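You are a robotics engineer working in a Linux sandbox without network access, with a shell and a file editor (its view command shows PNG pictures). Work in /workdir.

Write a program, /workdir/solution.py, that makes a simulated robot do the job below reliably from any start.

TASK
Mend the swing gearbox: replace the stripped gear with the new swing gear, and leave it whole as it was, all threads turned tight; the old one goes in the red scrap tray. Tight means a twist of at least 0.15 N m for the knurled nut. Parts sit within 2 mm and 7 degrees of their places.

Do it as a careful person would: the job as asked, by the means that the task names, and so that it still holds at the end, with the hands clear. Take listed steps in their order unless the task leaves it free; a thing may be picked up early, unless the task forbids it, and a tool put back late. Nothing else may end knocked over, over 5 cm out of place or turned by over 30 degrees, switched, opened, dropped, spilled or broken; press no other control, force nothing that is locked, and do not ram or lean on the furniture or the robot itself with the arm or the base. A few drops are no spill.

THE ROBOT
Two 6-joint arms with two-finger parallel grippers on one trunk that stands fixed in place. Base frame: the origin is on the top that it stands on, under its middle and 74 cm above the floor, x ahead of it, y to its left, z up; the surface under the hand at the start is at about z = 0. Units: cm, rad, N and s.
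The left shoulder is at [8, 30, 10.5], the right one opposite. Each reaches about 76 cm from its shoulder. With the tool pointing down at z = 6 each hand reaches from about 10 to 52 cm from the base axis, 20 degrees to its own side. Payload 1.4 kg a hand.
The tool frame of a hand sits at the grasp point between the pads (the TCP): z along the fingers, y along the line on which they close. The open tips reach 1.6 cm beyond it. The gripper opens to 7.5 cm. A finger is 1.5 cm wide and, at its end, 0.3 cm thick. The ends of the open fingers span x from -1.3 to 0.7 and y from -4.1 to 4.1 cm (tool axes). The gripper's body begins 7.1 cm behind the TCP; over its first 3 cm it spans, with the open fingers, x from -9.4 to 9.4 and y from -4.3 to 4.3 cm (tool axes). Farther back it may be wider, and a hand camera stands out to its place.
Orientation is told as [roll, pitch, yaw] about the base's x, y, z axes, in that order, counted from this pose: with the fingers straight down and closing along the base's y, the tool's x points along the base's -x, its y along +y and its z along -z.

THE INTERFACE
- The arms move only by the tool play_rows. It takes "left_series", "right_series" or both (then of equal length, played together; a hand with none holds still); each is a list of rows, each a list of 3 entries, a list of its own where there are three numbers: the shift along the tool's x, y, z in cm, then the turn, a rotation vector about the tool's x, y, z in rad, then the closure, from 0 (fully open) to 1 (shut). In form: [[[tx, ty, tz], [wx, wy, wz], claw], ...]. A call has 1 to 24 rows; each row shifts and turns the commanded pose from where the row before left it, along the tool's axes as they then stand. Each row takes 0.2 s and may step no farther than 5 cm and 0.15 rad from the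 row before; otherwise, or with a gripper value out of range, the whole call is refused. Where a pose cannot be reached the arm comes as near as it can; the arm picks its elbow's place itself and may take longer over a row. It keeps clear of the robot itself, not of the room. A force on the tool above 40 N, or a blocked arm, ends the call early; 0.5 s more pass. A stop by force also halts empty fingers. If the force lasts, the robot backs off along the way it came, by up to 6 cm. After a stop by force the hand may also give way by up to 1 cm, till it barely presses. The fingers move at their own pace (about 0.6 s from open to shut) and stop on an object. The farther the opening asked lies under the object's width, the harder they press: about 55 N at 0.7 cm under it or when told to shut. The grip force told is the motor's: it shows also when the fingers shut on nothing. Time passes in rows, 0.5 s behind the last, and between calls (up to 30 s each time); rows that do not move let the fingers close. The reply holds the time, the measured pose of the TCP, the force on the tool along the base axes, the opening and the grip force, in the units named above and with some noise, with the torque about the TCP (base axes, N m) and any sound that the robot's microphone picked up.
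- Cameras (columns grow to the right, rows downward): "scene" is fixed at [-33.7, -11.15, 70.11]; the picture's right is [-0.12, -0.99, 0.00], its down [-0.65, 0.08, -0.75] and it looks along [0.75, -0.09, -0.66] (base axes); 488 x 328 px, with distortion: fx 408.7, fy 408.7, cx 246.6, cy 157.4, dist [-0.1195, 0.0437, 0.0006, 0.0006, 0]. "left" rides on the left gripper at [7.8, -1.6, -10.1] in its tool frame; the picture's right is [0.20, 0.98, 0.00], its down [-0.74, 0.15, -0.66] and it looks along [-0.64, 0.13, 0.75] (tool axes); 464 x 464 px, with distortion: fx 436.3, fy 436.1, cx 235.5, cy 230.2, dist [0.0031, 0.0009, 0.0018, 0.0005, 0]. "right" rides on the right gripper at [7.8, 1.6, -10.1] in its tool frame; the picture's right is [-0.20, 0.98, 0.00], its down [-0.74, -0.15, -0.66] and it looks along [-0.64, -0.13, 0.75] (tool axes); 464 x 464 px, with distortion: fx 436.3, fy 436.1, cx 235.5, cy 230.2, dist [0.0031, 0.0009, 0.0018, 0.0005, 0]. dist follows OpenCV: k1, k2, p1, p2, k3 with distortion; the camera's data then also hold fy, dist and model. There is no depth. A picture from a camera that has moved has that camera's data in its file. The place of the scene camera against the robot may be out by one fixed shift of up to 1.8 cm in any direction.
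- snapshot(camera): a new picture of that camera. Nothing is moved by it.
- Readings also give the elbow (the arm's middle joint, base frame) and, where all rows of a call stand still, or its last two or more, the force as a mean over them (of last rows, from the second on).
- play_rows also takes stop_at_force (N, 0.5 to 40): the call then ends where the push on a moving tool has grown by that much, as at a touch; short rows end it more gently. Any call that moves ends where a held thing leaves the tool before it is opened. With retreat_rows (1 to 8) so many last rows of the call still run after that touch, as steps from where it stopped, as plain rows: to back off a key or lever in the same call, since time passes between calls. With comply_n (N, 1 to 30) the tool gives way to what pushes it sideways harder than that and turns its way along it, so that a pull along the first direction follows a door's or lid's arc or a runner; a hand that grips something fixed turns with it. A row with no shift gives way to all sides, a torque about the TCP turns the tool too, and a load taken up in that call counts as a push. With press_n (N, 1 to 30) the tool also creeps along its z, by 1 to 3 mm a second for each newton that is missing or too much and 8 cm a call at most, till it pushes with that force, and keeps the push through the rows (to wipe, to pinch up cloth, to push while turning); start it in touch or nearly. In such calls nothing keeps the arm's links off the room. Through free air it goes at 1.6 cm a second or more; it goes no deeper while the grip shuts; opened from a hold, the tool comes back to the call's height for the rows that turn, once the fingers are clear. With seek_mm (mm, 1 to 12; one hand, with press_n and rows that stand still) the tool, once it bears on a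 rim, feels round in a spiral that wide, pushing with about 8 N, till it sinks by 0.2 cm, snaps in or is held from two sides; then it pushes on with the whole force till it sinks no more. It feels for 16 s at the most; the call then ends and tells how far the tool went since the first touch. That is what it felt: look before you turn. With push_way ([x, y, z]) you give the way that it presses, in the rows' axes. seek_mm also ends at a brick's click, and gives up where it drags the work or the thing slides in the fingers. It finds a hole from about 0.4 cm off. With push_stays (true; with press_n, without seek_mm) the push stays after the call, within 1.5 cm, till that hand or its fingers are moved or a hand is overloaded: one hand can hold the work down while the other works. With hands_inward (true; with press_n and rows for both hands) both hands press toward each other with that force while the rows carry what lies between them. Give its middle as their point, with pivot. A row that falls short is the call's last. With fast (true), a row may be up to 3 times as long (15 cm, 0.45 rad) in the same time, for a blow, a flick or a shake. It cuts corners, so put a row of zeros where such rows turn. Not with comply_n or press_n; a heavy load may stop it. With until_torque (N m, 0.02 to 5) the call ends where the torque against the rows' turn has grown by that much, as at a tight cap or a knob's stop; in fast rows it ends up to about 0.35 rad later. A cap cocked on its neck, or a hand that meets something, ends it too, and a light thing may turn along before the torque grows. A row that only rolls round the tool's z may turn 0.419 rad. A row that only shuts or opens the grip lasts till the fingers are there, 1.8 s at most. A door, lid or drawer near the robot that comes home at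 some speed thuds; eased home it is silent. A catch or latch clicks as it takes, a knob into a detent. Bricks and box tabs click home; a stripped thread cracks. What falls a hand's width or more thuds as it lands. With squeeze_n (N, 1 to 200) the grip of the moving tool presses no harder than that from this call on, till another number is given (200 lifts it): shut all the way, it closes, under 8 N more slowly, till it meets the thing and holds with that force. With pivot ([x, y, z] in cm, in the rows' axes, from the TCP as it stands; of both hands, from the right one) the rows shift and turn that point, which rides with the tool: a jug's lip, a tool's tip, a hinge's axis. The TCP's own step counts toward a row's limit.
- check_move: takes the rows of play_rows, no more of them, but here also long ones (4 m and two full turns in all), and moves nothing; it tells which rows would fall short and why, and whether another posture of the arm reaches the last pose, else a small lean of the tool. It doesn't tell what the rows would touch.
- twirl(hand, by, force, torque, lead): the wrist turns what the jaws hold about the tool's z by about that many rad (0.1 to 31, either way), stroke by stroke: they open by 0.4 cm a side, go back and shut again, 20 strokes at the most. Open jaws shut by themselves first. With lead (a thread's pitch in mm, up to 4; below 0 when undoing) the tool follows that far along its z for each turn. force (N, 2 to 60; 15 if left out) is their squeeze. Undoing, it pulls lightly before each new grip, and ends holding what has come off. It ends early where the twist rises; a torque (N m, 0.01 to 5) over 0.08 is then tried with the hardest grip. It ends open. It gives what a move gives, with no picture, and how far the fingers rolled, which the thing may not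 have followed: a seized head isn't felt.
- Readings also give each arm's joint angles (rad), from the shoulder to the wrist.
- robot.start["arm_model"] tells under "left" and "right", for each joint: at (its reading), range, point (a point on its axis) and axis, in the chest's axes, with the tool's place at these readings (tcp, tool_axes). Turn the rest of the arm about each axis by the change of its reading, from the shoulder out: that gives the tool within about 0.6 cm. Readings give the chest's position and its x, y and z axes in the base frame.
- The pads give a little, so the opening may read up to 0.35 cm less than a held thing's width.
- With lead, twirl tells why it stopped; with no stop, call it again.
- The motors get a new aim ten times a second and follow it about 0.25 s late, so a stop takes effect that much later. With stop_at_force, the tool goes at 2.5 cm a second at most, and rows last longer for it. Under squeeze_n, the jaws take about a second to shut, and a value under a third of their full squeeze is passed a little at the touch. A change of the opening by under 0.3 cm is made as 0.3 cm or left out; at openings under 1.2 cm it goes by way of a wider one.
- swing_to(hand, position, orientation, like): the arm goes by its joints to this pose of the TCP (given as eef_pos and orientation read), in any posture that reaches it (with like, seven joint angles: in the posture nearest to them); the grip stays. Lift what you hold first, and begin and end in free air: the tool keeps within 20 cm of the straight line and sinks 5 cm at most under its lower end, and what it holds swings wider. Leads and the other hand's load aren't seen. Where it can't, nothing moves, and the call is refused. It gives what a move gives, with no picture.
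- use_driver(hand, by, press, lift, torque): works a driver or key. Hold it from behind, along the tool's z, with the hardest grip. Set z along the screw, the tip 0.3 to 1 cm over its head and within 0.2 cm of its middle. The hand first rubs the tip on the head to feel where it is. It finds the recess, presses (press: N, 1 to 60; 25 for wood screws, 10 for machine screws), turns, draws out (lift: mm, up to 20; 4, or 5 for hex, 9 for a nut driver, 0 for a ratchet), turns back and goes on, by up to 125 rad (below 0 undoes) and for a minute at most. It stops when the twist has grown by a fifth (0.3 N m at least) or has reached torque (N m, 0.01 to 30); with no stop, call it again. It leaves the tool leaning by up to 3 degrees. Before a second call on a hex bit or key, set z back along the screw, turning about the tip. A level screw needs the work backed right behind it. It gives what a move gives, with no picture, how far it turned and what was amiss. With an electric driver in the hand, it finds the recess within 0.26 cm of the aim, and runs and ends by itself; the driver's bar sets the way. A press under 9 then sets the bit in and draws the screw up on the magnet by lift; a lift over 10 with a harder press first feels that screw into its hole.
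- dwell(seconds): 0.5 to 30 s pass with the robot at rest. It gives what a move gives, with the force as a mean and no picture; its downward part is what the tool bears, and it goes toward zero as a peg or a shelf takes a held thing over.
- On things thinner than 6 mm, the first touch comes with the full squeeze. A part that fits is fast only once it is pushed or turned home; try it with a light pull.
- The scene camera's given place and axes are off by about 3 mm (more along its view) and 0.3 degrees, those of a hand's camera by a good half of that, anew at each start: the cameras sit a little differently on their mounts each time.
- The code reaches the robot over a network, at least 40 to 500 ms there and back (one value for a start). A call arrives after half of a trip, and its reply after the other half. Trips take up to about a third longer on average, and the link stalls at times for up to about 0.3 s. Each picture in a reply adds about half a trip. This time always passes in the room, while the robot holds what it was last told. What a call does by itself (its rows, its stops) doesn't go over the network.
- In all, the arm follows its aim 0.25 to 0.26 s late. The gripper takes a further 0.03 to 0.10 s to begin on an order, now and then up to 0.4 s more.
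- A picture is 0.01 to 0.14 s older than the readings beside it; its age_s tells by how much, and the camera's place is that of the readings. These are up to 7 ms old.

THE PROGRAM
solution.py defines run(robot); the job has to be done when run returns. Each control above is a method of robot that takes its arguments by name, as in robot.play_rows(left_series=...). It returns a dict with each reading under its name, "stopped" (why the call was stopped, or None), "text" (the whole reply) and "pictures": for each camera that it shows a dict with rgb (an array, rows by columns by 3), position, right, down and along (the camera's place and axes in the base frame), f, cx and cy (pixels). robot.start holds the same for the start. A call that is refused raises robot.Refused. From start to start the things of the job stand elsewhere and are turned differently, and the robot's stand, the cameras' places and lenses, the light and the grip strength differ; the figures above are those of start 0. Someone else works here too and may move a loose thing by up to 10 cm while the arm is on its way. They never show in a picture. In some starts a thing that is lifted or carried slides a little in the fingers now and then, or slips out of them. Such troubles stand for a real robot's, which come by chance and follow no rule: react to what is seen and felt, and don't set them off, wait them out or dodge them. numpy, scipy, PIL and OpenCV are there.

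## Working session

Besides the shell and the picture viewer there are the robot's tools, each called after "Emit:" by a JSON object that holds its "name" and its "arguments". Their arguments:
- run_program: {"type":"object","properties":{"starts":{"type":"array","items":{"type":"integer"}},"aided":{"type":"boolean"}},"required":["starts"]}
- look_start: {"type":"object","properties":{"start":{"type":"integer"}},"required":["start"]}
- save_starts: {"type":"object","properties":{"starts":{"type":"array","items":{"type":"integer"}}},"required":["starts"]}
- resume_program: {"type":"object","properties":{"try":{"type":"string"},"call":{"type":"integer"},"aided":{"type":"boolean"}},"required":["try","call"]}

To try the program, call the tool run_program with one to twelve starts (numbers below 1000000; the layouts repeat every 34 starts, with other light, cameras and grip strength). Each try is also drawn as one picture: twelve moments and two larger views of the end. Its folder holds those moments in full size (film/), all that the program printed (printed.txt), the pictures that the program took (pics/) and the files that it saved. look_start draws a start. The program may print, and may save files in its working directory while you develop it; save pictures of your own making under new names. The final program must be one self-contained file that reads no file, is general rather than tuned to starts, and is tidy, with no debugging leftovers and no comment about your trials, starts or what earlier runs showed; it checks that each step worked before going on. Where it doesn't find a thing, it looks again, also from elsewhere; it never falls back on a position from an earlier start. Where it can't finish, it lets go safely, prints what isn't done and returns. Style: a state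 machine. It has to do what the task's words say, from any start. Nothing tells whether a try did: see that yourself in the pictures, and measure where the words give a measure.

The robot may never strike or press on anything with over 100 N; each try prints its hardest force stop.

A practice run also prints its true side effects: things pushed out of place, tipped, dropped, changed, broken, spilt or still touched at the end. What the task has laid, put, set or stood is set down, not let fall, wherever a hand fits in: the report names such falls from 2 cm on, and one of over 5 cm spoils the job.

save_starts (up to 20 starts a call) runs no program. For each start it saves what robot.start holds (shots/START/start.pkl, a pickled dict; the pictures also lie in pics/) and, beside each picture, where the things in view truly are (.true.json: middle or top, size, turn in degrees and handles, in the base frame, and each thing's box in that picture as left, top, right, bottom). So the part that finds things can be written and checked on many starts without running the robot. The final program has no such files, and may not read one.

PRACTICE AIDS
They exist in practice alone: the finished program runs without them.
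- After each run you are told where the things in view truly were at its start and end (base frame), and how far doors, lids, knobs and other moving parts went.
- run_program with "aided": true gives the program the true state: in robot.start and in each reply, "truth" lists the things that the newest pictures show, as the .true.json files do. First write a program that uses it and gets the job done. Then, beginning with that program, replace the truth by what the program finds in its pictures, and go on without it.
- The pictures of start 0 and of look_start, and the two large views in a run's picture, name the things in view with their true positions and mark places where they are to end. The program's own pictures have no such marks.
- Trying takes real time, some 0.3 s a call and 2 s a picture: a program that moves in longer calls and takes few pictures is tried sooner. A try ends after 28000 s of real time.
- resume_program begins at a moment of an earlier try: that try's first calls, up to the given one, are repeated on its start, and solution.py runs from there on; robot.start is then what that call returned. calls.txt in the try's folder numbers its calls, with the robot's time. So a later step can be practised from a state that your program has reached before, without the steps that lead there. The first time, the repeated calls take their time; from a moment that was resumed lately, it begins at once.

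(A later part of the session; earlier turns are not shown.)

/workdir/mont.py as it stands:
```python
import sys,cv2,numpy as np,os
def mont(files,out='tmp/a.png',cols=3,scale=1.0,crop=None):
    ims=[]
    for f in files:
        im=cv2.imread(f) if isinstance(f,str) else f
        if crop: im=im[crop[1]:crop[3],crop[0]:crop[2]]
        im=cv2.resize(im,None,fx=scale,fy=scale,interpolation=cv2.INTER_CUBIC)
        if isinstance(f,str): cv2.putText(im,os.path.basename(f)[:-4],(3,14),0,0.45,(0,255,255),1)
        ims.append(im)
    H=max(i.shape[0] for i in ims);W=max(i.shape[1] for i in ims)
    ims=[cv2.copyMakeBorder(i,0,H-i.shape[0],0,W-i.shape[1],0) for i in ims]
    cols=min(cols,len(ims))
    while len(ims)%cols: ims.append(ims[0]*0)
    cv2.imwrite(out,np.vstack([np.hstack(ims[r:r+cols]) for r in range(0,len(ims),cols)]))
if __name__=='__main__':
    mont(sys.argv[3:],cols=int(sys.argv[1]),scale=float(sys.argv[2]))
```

```bash
cd /workdir && python3 mont.py 3 0.9 runs/021_start68/plan.png runs/021_start71/plan.png runs/021_start77/plan.png; grep -v '^    \.' runs/021_start77/log.txt | cut -c1-150 | grep -v 'box 0.[789]' | head -120
```

```text
== survey first nut (call 0, t=0)
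tray 3 [14. 14.  0.] 0.68
find_box 0.63 [20.86 -7.11 -0.11]
find_box 0.25 [12.44 18.33  0.77]
find_box 0.43 [46.61 17.7  -0.8 ]
find_box 0.33 [38.62 23.15  1.58]
find_box 0.62 [19.42 -5.41 -0.45]
find_box 0.15 [26.71 44.43 -0.56]
tray 2 [ 52. -18.   0.] 0.97
== calibrate first nut (call 18, t=43.1)
tray 3 [12. 14.  0.] 0.72
tray 3 [12. 14.  0.] 0.73
== approach first nut (call 38, t=72.8)
== grasp first nut (call 38, t=72.8)
  #41 first nut place 0.83 [ 5.6  -0.    6.29] [-0. -0.] -0
  #45 first nut place 0.85 [ 5.6  -0.    6.27] [-0. -0.] -0
line_up [-0.13 -0.01 -0.06] [-0.2   0.03 -0.02]
  #49 first nut place 0.80 [ 5.6  -0.01  6.29] [-0. -0.] -0
line_up [-0.06  0.02  0.04] [ 0.45 -0.09  0.05]
== unscrew first nut (call 49, t=87.4)
  #55 first nut place 0.85 [ 5.6  -0.    6.33] [-0. -0.] 0
  #62 first nut place 0.87 [ 5.6  -0.01  6.39] [-0. -0.] -0
  #71 first nut place 0.83 [ 5.6  -0.01  6.43] [-0. -0.] 0
  #78 first nut place 0.81 [ 5.6  -0.01  6.49] [-0. -0.] -0
  #84 first nut place 0.84 [ 5.6  -0.01  6.54] [-0. -0.] -0
  #89 first nut place 0.85 [ 5.6  -0.01  6.59] [-0. -0.] -0
  #96 first nut place 0.83 [ 5.6  -0.01  6.66] [-0. -0.] -0
pull 0.02
  #103 first nut place 0.85 [ 5.6  -0.01  6.7 ] [-0. -0.] -0
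pull 0.03
  #112 first nut place 0.83 [ 5.6  -0.01  6.76] [-0. -0.] 0
pull 0.33
== lift first nut (call 119, t=213.9)
  #121 first nut hand 0.77 [ 0.02 -0.04  2.28] [0.3 0.3] 56
== put_aside first nut (call 121, t=215.1)
spot [ 9. -7.  0.] [-34.39  -0.09   0.45]
  #124 first nut hand 0.71 [ 0.02 -0.03  2.27] [0.4 0.3] 56
  #135 first nut table 0.56 [ 8.78 -7.15  0.54] [-0. -0.] 172
== next_step first nut (call 135, t=234.5)
== approach second nut (call 135, t=234.5)
== grasp second nut (call 135, t=234.5)
  #138 second nut place 0.81 [-5.6  -0.    6.28] [-0. -0.] 0
  #142 second nut place 0.82 [-5.6   0.01  6.27] [-0.  0.] 0
line_up [ 0.07 -0.01 -0.03] [-0.37  0.15 -0.26]
  #147 second nut place 0.75 [-5.6   0.    6.28] [-0.  0.] -0
line_up [ 0.03 -0.05  0.03] [ 0.05 -0.04  0.12]
== unscrew second nut (call 147, t=249.0)
  #153 second nut place 0.74 [-5.6  -0.    6.33] [-0. -0.] 0
  #162 second nut place 0.77 [-5.6   0.    6.38] [-0. -0.] 0
  #168 second nut place 0.79 [-5.6  -0.    6.42] [-0. -0.] -0
  #174 second nut place 0.70 [-5.6   0.    6.49] [-0.  0.] 0
  #183 second nut place 0.81 [-5.6   0.    6.54] [-0.  0.] -0
  #188 second nut place 0.80 [-5.6   0.    6.59] [-0. -0.] 0
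  #195 second nut place 0.75 [-5.6   0.    6.64] [-0.  0.] 0
pull 0.00
  #203 second nut place 0.77 [-5.6   0.01  6.69] [-0.  0.] -0
pull -0.01
  #210 second nut place 0.76 [-5.6   0.    6.74] [-0. -0.] 0
pull 0.25
  #217 second nut place 0.74 [-5.6   0.01  6.72] [-0.  0.] -0
pull 0.41
== lift second nut (call 221, t=385.6)
  #223 second nut hand 0.77 [-0.1  -0.06  2.25] [0.  0.4] 76
== put_aside second nut (call 223, t=386.8)
spot [ 26. -18.   0.] [-0.1  -0.03  0.38]
  #226 second nut hand 0.70 [-0.08 -0.04  2.25] [0.1 0.4] 76
  #236 second nut table 0.72 [ 25.93 -17.95  -0.33] [-0.1 -0. ] 135
== next_step second nut (call 236, t=408.3)
== approach cover (call 236, t=408.3)
== grasp cover (call 236, t=408.3)
line_up [-0.03 -0.   -0.09] [ 0.17 -0.21  0.16]
line_up [-0.03 -0.   -0.05] [ 0.04 -0.07  0.03]
== lift cover (call 256, t=433.3)
  #258 cover hand 0.98 [-1.83 -0.03  2.56] [0.2 0.3] -0
== put_aside cover (call 258, t=435.4)
spot [ 31. -25.   0.] [36.81 -0.36  0.08]
  #260 cover hand 0.98 [-1.84 -0.03  2.57] [0.3 0.3] -0
  #271 cover table 0.90 [ 30.86 -25.09  -0.28] [0.2 0.4] -134
== next_step cover (call 271, t=452.5)
== approach worm wheel (call 271, t=452.5)
== grasp worm wheel (call 271, t=452.5)
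line_up [-0.03 -0.01 -0.01] [-0.18 -0.05  0.23]
line_up [ 0.   -0.1  -0.07] [ 0.11 -0.11 -0.07]
line_up [0.06 0.01 0.06] [ 0.17  0.11 -0.1 ]
== lift worm wheel (call 288, t=473.2)
  #290 worm wheel hand 0.48 [ 0.08 -0.01  5.24] [-0.2  0.3] -63
== put_aside worm wheel (call 290, t=475.4)
spot [  3. -12.   0.] [68.59 -0.23  0.3 ]
  #293 worm wheel hand 0.81 [ 0.08 -0.02  5.24] [-0.3  0.4] -63
TROUBLE the right arm was stopped: out of reach
== recover worm wheel (call 294, t=486.3)
== give_up worm wheel (call 294, t=486.3)
```

View /workdir/tmp/a.png

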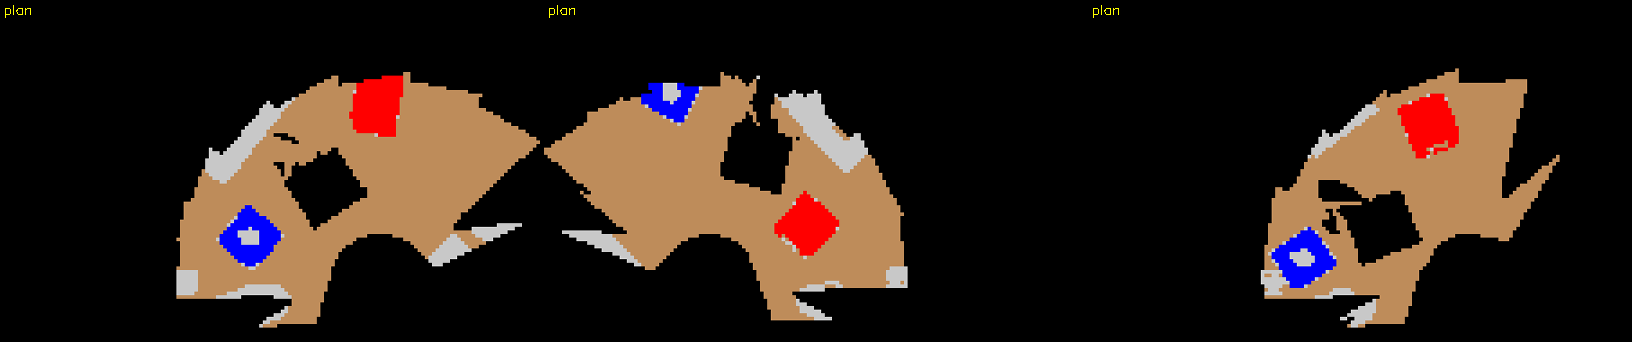

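```bash
cd /workdir && wc -l dev/*.py && cat solution.py && cat dev/geo.py dev/vis.py
```

```text
   303 dev/arm.py
   255 dev/bench.py
    15 dev/cam.py
    17 dev/data.py
    32 dev/dbg.py
    47 dev/exp.py
    69 dev/geo.py
   391 dev/job.py
    42 dev/kin.py
    38 dev/lib.py
    92 dev/models.py
    80 dev/parts.py
     7 dev/plot.py
    17 dev/t1.py
    14 dev/t10.py
    27 dev/t11.py
    29 dev/t12.py
    37 dev/t13.py
    12 dev/t14.py
    36 dev/t15.py
    17 dev/t16.py
    24 dev/t17.py
    14 dev/t18.py
    26 dev/t19.py
    27 dev/t2.py
    17 dev/t20.py
    12 dev/t21.py
    20 dev/t3.py
    35 dev/t4.py
    34 dev/t5.py
    52 dev/t6.py
    32 dev/t7.py
    33 dev/t8.py
    15 dev/t9.py
    56 dev/tool.py
   331 dev/vis.py
  2305 total
import sys;sys.path.insert(0,'/workdir/dev')
import dbg,job
def run(robot):
    snap=robot.snapshot
    try: job.run(robot)
    finally: dbg.save()
from dataclasses import dataclass

import cv2
import numpy as np
from scipy.spatial import ConvexHull
from scipy.spatial.transform import Rotation

# ---------------------------------------------------------------- geometry

DOWN = np.diag([-1.0, 1.0, -1.0])   # the tool's axes with the fingers straight down
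UP = np.array([0.0, 0.0, 1.0])


def rot(vector):
    return Rotation.from_rotvec(np.array(vector, float)).as_matrix()


def rotvec(matrix):
    return Rotation.from_matrix(matrix).as_rotvec()


def frame(place=(0, 0, 0), axes=np.eye(3)):
    pose = np.eye(4)
    pose[:3, :3], pose[:3, 3] = axes, place
    return pose


def shift(x=0.0, y=0.0, z=0.0):
    return frame((x, y, z))


def spin(angle):
    return frame(axes=rot((0, 0, angle)))


def nudge(step):
    """The pose change made of a shift step[:3] and a turn step[3:]."""
    return frame(step[:3], rot(step[3:]))


def inv(pose):
    return frame(-pose[:3, :3].T @ pose[:3, 3], pose[:3, :3].T)


def gap(a, b):
    """Shift and turn from pose a to pose b, in a's axes."""
    change = inv(a) @ b
    return np.r_[change[:3, 3], rotvec(change[:3, :3])]


def apply(pose, points):
    return np.asarray(points, float) @ pose[:3, :3].T + pose[:3, 3]


def norm(vector):
    return float(np.linalg.norm(vector))


def wrap(angle):
    return (angle + np.pi) % (2 * np.pi) - np.pi


def heading(pose):
    return float(np.arctan2(pose[1, 0], pose[0, 0]))


def tilt(pose):
    return float(np.arccos(np.clip(abs(pose[2, 2]), 0, 1)))

from geo import *

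# ---------------------------------------------------------------- shapes and pictures

NEAR, FAR = 1, -1
UNSEEN, WOOD, RED, BLUE, OTHER = range(5)


def outline(x, y, z, half_x, half_y, radius, count):
    """Points and tangents, anticlockwise round a level rectangle with round corners."""
    angles = np.concatenate([np.linspace(k, k + 1, 13) for k in range(4)]) * np.pi / 2
    signs = np.repeat([[1, 1], [-1, 1], [-1, -1], [1, -1]], 13, axis=0)
    path = signs * [half_x - radius, half_y - radius] + radius * np.c_[np.cos(angles), np.sin(angles)]
    path = np.vstack([path, path[:1]]) + [x, y]
    run = np.r_[0, np.cumsum(np.linalg.norm(np.diff(path, axis=0), axis=1))]

    def at(where):
        return np.c_[[np.interp(where % run[-1], run, path[:, k]) for k in (0, 1)]].T

    where = (np.arange(count) + 0.5) / count * run[-1]
    way = at(where + 0.05) - at(where - 0.05)
    way /= np.linalg.norm(way, axis=1)[:, None]
    return np.c_[at(where), np.full(count, z)], np.c_[way, np.zeros(count)]


def hull(points):
    """The planes that bound a convex body."""
    return np.unique(ConvexHull(points).equations.round(5), axis=0)


def hidden(points, eye, bodies, slack):
    """Which points lie behind or inside one of the convex bodies, these shrunk by slack."""
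    result = np.zeros(len(points), bool)
    for planes in bodies:
        near = points @ planes[:, :3].T + planes[:, 3] + slack
        far = planes[:, :3] @ eye + planes[:, 3] + slack
        cross = near / np.where(abs(near - far) < 1e-9, 1e-9, near - far)
        enter = np.where(near > 0, np.where(far > 0, 2, cross), 0).max(axis=1)
        leave = np.where((near <= 0) & (far > 0), cross, 1).min(axis=1)
        result |= enter < leave
    return result


def clearance(points, bodies):
    """How near the points come to the convex bodies; below 0 where one is inside."""
    return min(float((points @ planes[:, :3].T + planes[:, 3]).max(axis=1).min()) for planes in bodies)


def grid(middle, half, step):
    """Level places within a radius of a point."""
    x, y = np.meshgrid(*[np.arange(-half, half + step / 2, step)] * 2)
    return (np.c_[x.ravel(), y.ravel(), np.zeros(x.size)] + middle)[np.hypot(x, y).ravel() <= half]


def scatter(doubt, count):
    """Pose changes within a doubt; the first is none."""
    steps = np.random.default_rng(0).normal(size=(count, 6)) * 0.6 * np.asarray(doubt)
    return steps * (np.arange(count) > 0)[:, None]


class Shape:
    """A thing as its edges and the convex bodies that can hide them.

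    An edge's shade is 1 where the thing is lighter than what lies beside it, -1 where it is
    darker and 0 where that depends on the light. A rim's side is NEAR or FAR where only that half
    of it counts which is turned toward, or away from, the eye.
    """

    def __init__(self, *shapes):
        self.edges = [edge for shape in shapes for edge in shape.edges]
        self.flanks = [flank for shape in shapes for flank in shape.flanks]
        self.bodies = [body for shape in shapes for body in shape.bodies]

    def rim(self, x, y, z, half_x, half_y, radius, count, shade=0, side=0, where=None, pose=np.eye(4)):
        points, ways = outline(x, y, z, half_x, half_y, radius, count)
        keep = where(points) if where else slice(None)
        self.edges.append((apply(pose, points[keep]), ways[keep] @ pose[:3, :3].T, shade, side * pose[:3, 2]))
        return self

    def ring(self, x, y, z, radius, count, shade=0, side=0, where=None, pose=np.eye(4)):
        return self.rim(x, y, z, radius, radius, radius, count, shade, side, where, pose)

    def line(self, start, end, count, shade=0):
        way = np.subtract(end, start)
        points = start + np.outer((np.arange(count) + 0.5) / count, way)
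        self.edges.append((points, np.tile(way / norm(way), (count, 1)), shade, np.zeros(3)))
        return self

    def teeth(self, z, count, radius):
        """The top outline of a ring of teeth of module 1 mm: each tooth's flanks and tip."""
        points, ways = [], []
        for middle in np.arange(count) * 2 * np.pi / count:
            for place, way in (((radius, -0.078, z), (0.94, 0.34, 0)), ((radius + 0.1, 0, z), (0, 1, 0)),
                               ((radius, 0.078, z), (-0.94, 0.34, 0))):
                points.append(apply(spin(middle), place))
                ways.append(apply(spin(middle), way))
        self.edges.append((np.array(points), np.array(ways), 0, np.zeros(3)))
        return self

    def flank(self, x, y, low, high, radius, count, shade=0, pose=np.eye(4)):
        """The two lines where the sight grazes a cylinder."""
        self.flanks.append((pose @ shift(x, y), low, high, radius, count, shade))
        return self

    def block(self, x, y, low, high, half_x, half_y, radius, pose=np.eye(4)):
        angles = np.concatenate([np.linspace(k, k + 1, 5) for k in range(4)]) * np.pi / 2
        signs = np.repeat([[1, 1], [-1, 1], [-1, -1], [1, -1]], 5, axis=0)
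        plan = signs * [half_x - radius, half_y - radius] + radius * np.c_[np.cos(angles), np.sin(angles)]
        corners = [(x + u, y + v, z) for u, v in plan for z in (low, high)]
        self.bodies.append(hull(apply(pose, corners)))
        return self

    def drum(self, x, y, low, high, radius, pose=np.eye(4)):
        return self.block(x, y, low, high, radius, radius, radius, pose)

    def placed(self, pose, edges=True):
        moved = Shape()
        moved.bodies = [planes @ inv(pose) for planes in self.bodies]
        if edges:
            moved.edges = [(apply(pose, points), ways @ pose[:3, :3].T, shade, pose[:3, :3] @ side)
                           for points, ways, shade, side in self.edges]
            moved.flanks = [(pose @ flank[0],) + flank[1:] for flank in self.flanks]
        return moved

    def seen_from(self, eye):
        """Points, tangents and shades of all edges, and which of them count from this eye."""
        edges = [(points, ways, shade, (np.cross(ways, side) * (eye - points)).sum(axis=1) >= 0)
                 for points, ways, shade, side in self.edges]
        for pose, low, high, radius, count, shade in self.flanks:
            x, y, _ = apply(inv(pose), eye)
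            spread = np.arccos(min(1.0, radius / max(np.hypot(x, y), 1e-6)))
            heights = low + (high - low) * (np.arange(count) + 0.5) / count
            for side in (1, -1):
                angle = np.arctan2(y, x) + side * spread
                points = [(radius * np.cos(angle), radius * np.sin(angle), z) for z in heights]
                edges.append((apply(pose, points), np.tile(side * pose[:3, 2], (count, 1)), shade,
                              np.ones(count, bool)))
        return (np.vstack([e[0] for e in edges]), np.vstack([e[1] for e in edges]),
                np.concatenate([np.full(len(e[0]), e[2]) for e in edges]), np.concatenate([e[3] for e in edges]))


class Picture:
    """One picture with its lens. Points and poses are given in the camera's frame."""

    def __init__(self, data):
        self.rgb = cv2.GaussianBlur(np.asarray(data["rgb"], np.float32)[..., :3], (0, 0), 0.6)
        self.focal = np.array([data["f"], data.get("fy", data["f"])])
        self.centre = np.array([data["cx"], data["cy"]])
        self.lens = np.array(data.get("dist", np.zeros(5)), float)
        axes = np.array([data["right"], data["down"], data["along"]], float).T
        self.told = frame(data["position"], Rotation.from_matrix(axes).as_matrix())
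        self.size = np.array(self.rgb.shape[1::-1])
        self.pose = self.told   # where the camera is in the room, as far as known
        self.screens = []       # bodies that stand in the view, such as the fingers

    def pixels(self, points):
        depth = np.maximum(points[..., 2], 0.1)
        x, y = np.clip(points[..., 0] / depth, -1.2, 1.2), np.clip(points[..., 1] / depth, -1.2, 1.2)
        k1, k2, p1, p2, k3 = self.lens
        rr = x * x + y * y
        grow = 1 + rr * (k1 + rr * (k2 + rr * k3))
        u = x * grow + 2 * p1 * x * y + p2 * (rr + 2 * x * x)
        v = y * grow + p1 * (rr + 2 * y * y) + 2 * p2 * x * y
        return np.stack([u, v], axis=-1) * self.focal + self.centre

    def within(self, pixels, border=0):
        return ((pixels >= border) & (pixels <= self.size - 1 - border)).all(axis=-1)

    def sample(self, pixels, image=None):
        """The image's values at an n by m array of pixel places."""
        grid = pixels.astype(np.float32)
        return cv2.remap(self.rgb if image is None else image, grid[..., 0], grid[..., 1],
                         cv2.INTER_LINEAR, borderMode=cv2.BORDER_REPLICATE)

    def normals(self, points, ways):
        """Pixels of edge points, the edges' normals toward the thing, and how squarely they show."""
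        pixels = self.pixels(points)
        along = self.pixels(points + 0.01 * ways) - pixels
        length = np.linalg.norm(along, axis=1) + 1e-9
        inward = np.c_[along[:, 1], -along[:, 0]] / length[:, None]
        return pixels, inward, length * points[:, 2] / (0.01 * self.focal[0])

    def in_view(self, shape, pose, screens=()):
        """The shape's edge points that show at this pose: points, tangents, shades, and a mask."""
        eye = inv(pose)[:3, 3]
        points, ways, shades, keep = shape.seen_from(eye)
        seen = apply(pose, points)
        pixels, _, square = self.normals(seen, ways @ pose[:3, :3].T)
        keep &= self.within(pixels, 4) & (square > 0.25) & (seen[:, 2] > 2)
        keep &= ~hidden(points, eye, shape.bodies, 0.03)
        keep &= ~hidden(seen, np.zeros(3), self.screens + list(screens), -0.08)
        return points[keep], ways[keep], shades[keep], keep

    def contrast(self, pixels, inward, shades, reach):
        """The edge strength across each edge point, at half pixels from -reach to reach."""
        steps = np.arange(-reach - 1, reach + 1.1, 0.5)
        across = pixels[:, None] + steps[None, :, None] * inward[:, None]
        along = np.c_[-inward[:, 1], inward[:, 0]][:, None]
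        profile = sum(self.sample(across + k * along) for k in (-1.2, 0, 1.2)) / 3
        change = profile[:, 4:] - profile[:, :-4]
        strength = np.sqrt((change ** 2).mean(axis=2))
        return strength * (change.sum(axis=2) * shades[:, None] >= 0), steps[2:-2]

    def offsets(self, pixels, inward, shades, reach):
        """How far the nearest clear edge lies inward of each point, and how clear it is (0 to 1)."""
        strength, steps = self.contrast(pixels, inward, shades, reach)
        before, here, after = strength[:, :-2], strength[:, 1:-1], strength[:, 2:]
        merit = ((here >= before) & (here > after)) * here / (here + 14)
        best = (merit * np.exp(-0.7 * (steps[1:-1] / reach) ** 2)).argmax(axis=1)
        pick = np.arange(len(best)), best
        bend = np.minimum(before[pick] - 2 * here[pick] + after[pick], -1e-6)
        fine = np.clip(0.5 * (before[pick] - after[pick]) / bend, -0.5, 0.5)
        return steps[1:-1][best] + 0.5 * fine, np.clip((merit[pick] - 0.15) / 0.45, 0, 1)

    def fit(self, shape, pose, expected, doubt, reaches=(9, 6, 4, 3, 2, 2), screens=()):
        """Moves the pose till the shape's edges lie on the picture's.

        doubt says how far it may stray from the expected pose: cm along, then rad about, that
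        pose's own axes. Returns the pose and the share of its edges that were found (0 to 1).
        """
        pull = 1 / np.asarray(doubt, float)
        share = 0.0
        for reach in reaches:
            points, ways, shades, _ = self.in_view(shape, pose, screens)
            if len(points) < 12:
                return pose, 0.0
            pixels, inward, _ = self.normals(apply(pose, points), ways @ pose[:3, :3].T)
            offset, clear = self.offsets(pixels, inward, shades, reach)
            slopes = np.stack([((self.pixels(apply(pose @ nudge(1e-4 * axis), points)) - pixels)
                                * inward).sum(axis=1) / 1e-4 for axis in np.eye(6)], axis=1)
            stray, step = gap(expected, pose), np.zeros(6)
            for scale in np.geomspace(reach, max(0.5, reach / 6), 6):
                weight = 0.3 * clear / (1 + ((offset - slopes @ step) / scale) ** 2) ** 2
                step = np.linalg.solve(slopes.T @ (slopes * weight[:, None]) + np.diag(pull ** 2),
                                       slopes.T @ (weight * offset) - pull ** 2 * stray)
            pose = pose @ nudge(step)
            share = float(np.mean(clear * np.exp(-0.5 * (offset - slopes @ step) ** 2)))
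        return pose, share


    def fit_near(self, shape, expected, doubt, tries, reaches):
        """The best of several fits, begun at and around the expected pose."""
        fits = (self.fit(shape, expected @ nudge(step), expected, doubt, reaches) for step in scatter(doubt, tries))
        return max(fits, key=lambda result: result[1])

    def shows(self, points, screens=()):
        """Which points of the room lie in the picture and behind no screen."""
        seen = apply(inv(self.pose), points)
        shown = self.within(self.pixels(seen), 2) & (seen[:, 2] > 2)
        shown[shown] = ~hidden(seen[shown], np.zeros(3), self.screens + list(screens), -0.3)
        return shown

    def colours(self, points, screens=()):
        """What is seen at points of the room: UNSEEN, WOOD, RED, BLUE or OTHER."""
        rgb = self.sample(self.pixels(apply(inv(self.pose), points))[:, None])[:, 0]
        red, green, blue = (rgb / (rgb.sum(axis=1, keepdims=True) + 1)).T
        tests = [~self.shows(points, screens), red - green > 0.23, blue - red > 0.16,
                 (red - blue > 0.06) & (green - blue > 0.025) & (red - green < 0.17)]
        return np.select(tests, [UNSEEN, RED, BLUE, WOOD], OTHER)

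    def edge_field(self, blur):
        """The way of the picture's edges at one scale, as cosine and sine of twice their normal's angle."""
        soft = cv2.GaussianBlur(np.sqrt(self.rgb), (0, 0), blur) * blur
        down, right = np.gradient(soft, axis=(0, 1))
        field = np.dstack([(right ** 2 - down ** 2).sum(axis=2), (2 * right * down).sum(axis=2)])
        field /= (right ** 2 + down ** 2).sum(axis=2)[..., None] + 0.15
        u, v = np.meshgrid(*[np.arange(4, size, 8) for size in self.size])
        rays = np.c_[(np.c_[u.ravel(), v.ravel()] - self.centre) / self.focal, np.ones(u.size)]
        free = ~hidden(40 * rays, np.zeros(3), self.screens, -0.3).reshape(u.shape)
        return field * cv2.resize(free.astype(np.float32), tuple(self.size))[..., None]

    def scan(self, shape, places, turns, step, count=6):
        """The likeliest poses in the room for a shape that is at one of the places, in one of the turns."""
        middle, camera = places.mean(axis=0), inv(self.pose)
        field = self.edge_field(max(1.0, 0.5 * step * self.focal[0] / norm(middle - self.pose[:3, 3])))
        merits = []
        for turn in turns:
            eye = apply(inv(shift(*middle) @ turn), self.pose[:3, 3])
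            points, ways, _, keep = shape.seen_from(eye)
            keep = np.flatnonzero(keep & ~hidden(points, eye, shape.bodies, 0.03))
            keep = keep[::len(keep) // 70 + 1]
            seen = apply(camera, places)[:, None] + apply(turn, points[keep]) @ camera[:3, :3].T
            pixels = self.pixels(seen.astype(np.float32))
            ahead = self.pixels((seen + 0.1 * ways[keep] @ (camera @ turn)[:3, :3].T).astype(np.float32))
            x, y = np.moveaxis(ahead - pixels, 2, 0)
            edge = self.sample(pixels, field)
            agree = (edge[..., 0] * (y * y - x * x) - edge[..., 1] * 2 * x * y) / (x * x + y * y + 1e-9)
            merits.append((agree * self.within(pixels)).mean(axis=1))
        merits, found = np.array(merits), []
        for _ in range(count):
            turn, place = np.unravel_index(merits.argmax(), merits.shape)
            found.append(shift(*places[place]) @ turns[turn])
            alike = [norm(gap(turns[turn], other)[3:]) < 0.4 for other in turns]
            merits[np.ix_(alike, np.linalg.norm(places - places[place], axis=1) < 3 * step)] = -1
        return found


class Plan:
    """The table as seen from above, in cells of 1 cm."""

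    X, Y = np.meshgrid(np.arange(-10.0, 85), np.arange(-75.0, 76), indexing="ij")
    CELLS = np.c_[X.ravel(), Y.ravel(), np.zeros(X.size)]

    def __init__(self):
        self.colours = np.full(self.X.shape, UNSEEN)
        self.bare = np.zeros(self.X.shape)   # how far the bare wood reaches round each cell

    def draw(self, picture, height=0.0, screens=()):
        seen = picture.colours(self.CELLS + height * UP, screens).reshape(self.X.shape)
        self.colours = np.where(seen == UNSEEN, self.colours, seen)
        self.bare = self.distances([UNSEEN, RED, BLUE, OTHER], 3)
        return self

    def tray(self, colour):
        """The middle of the patch most like a tray of that colour, and how like one it is (up to 1)."""
        radius = np.hypot(*np.mgrid[-13:14, -13:14])
        inside, beside = np.clip(8 - radius, 0, 4), 1.0 * ((radius > 11) & (radius < 13))
        match, wood = 1.0 * (self.colours == colour), 1.0 * (self.colours == WOOD)
        merit = (cv2.filter2D(match - wood, -1, inside / inside.sum())
                 * np.clip(3 * cv2.filter2D(wood - 3 * match, -1, beside / beside.sum()), 0, 1))
        return self.CELLS[merit.argmax()], float(merit.max())

    def distances(self, colours, least):
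        """Each cell's distance from the nearest patch of these colours that is at least so wide."""
        patches = cv2.morphologyEx(np.isin(self.colours, colours).astype(np.uint8), cv2.MORPH_OPEN,
                                   np.ones((least, least), np.uint8))
        return cv2.distanceTransform(1 - patches, cv2.DIST_L2, 5)

    def at(self, values, places):
        return values[tuple(np.clip(np.round(places[..., k] - self.CELLS[0, k]).astype(int), 0, values.shape[k] - 1)
                            for k in (0, 1))]
```

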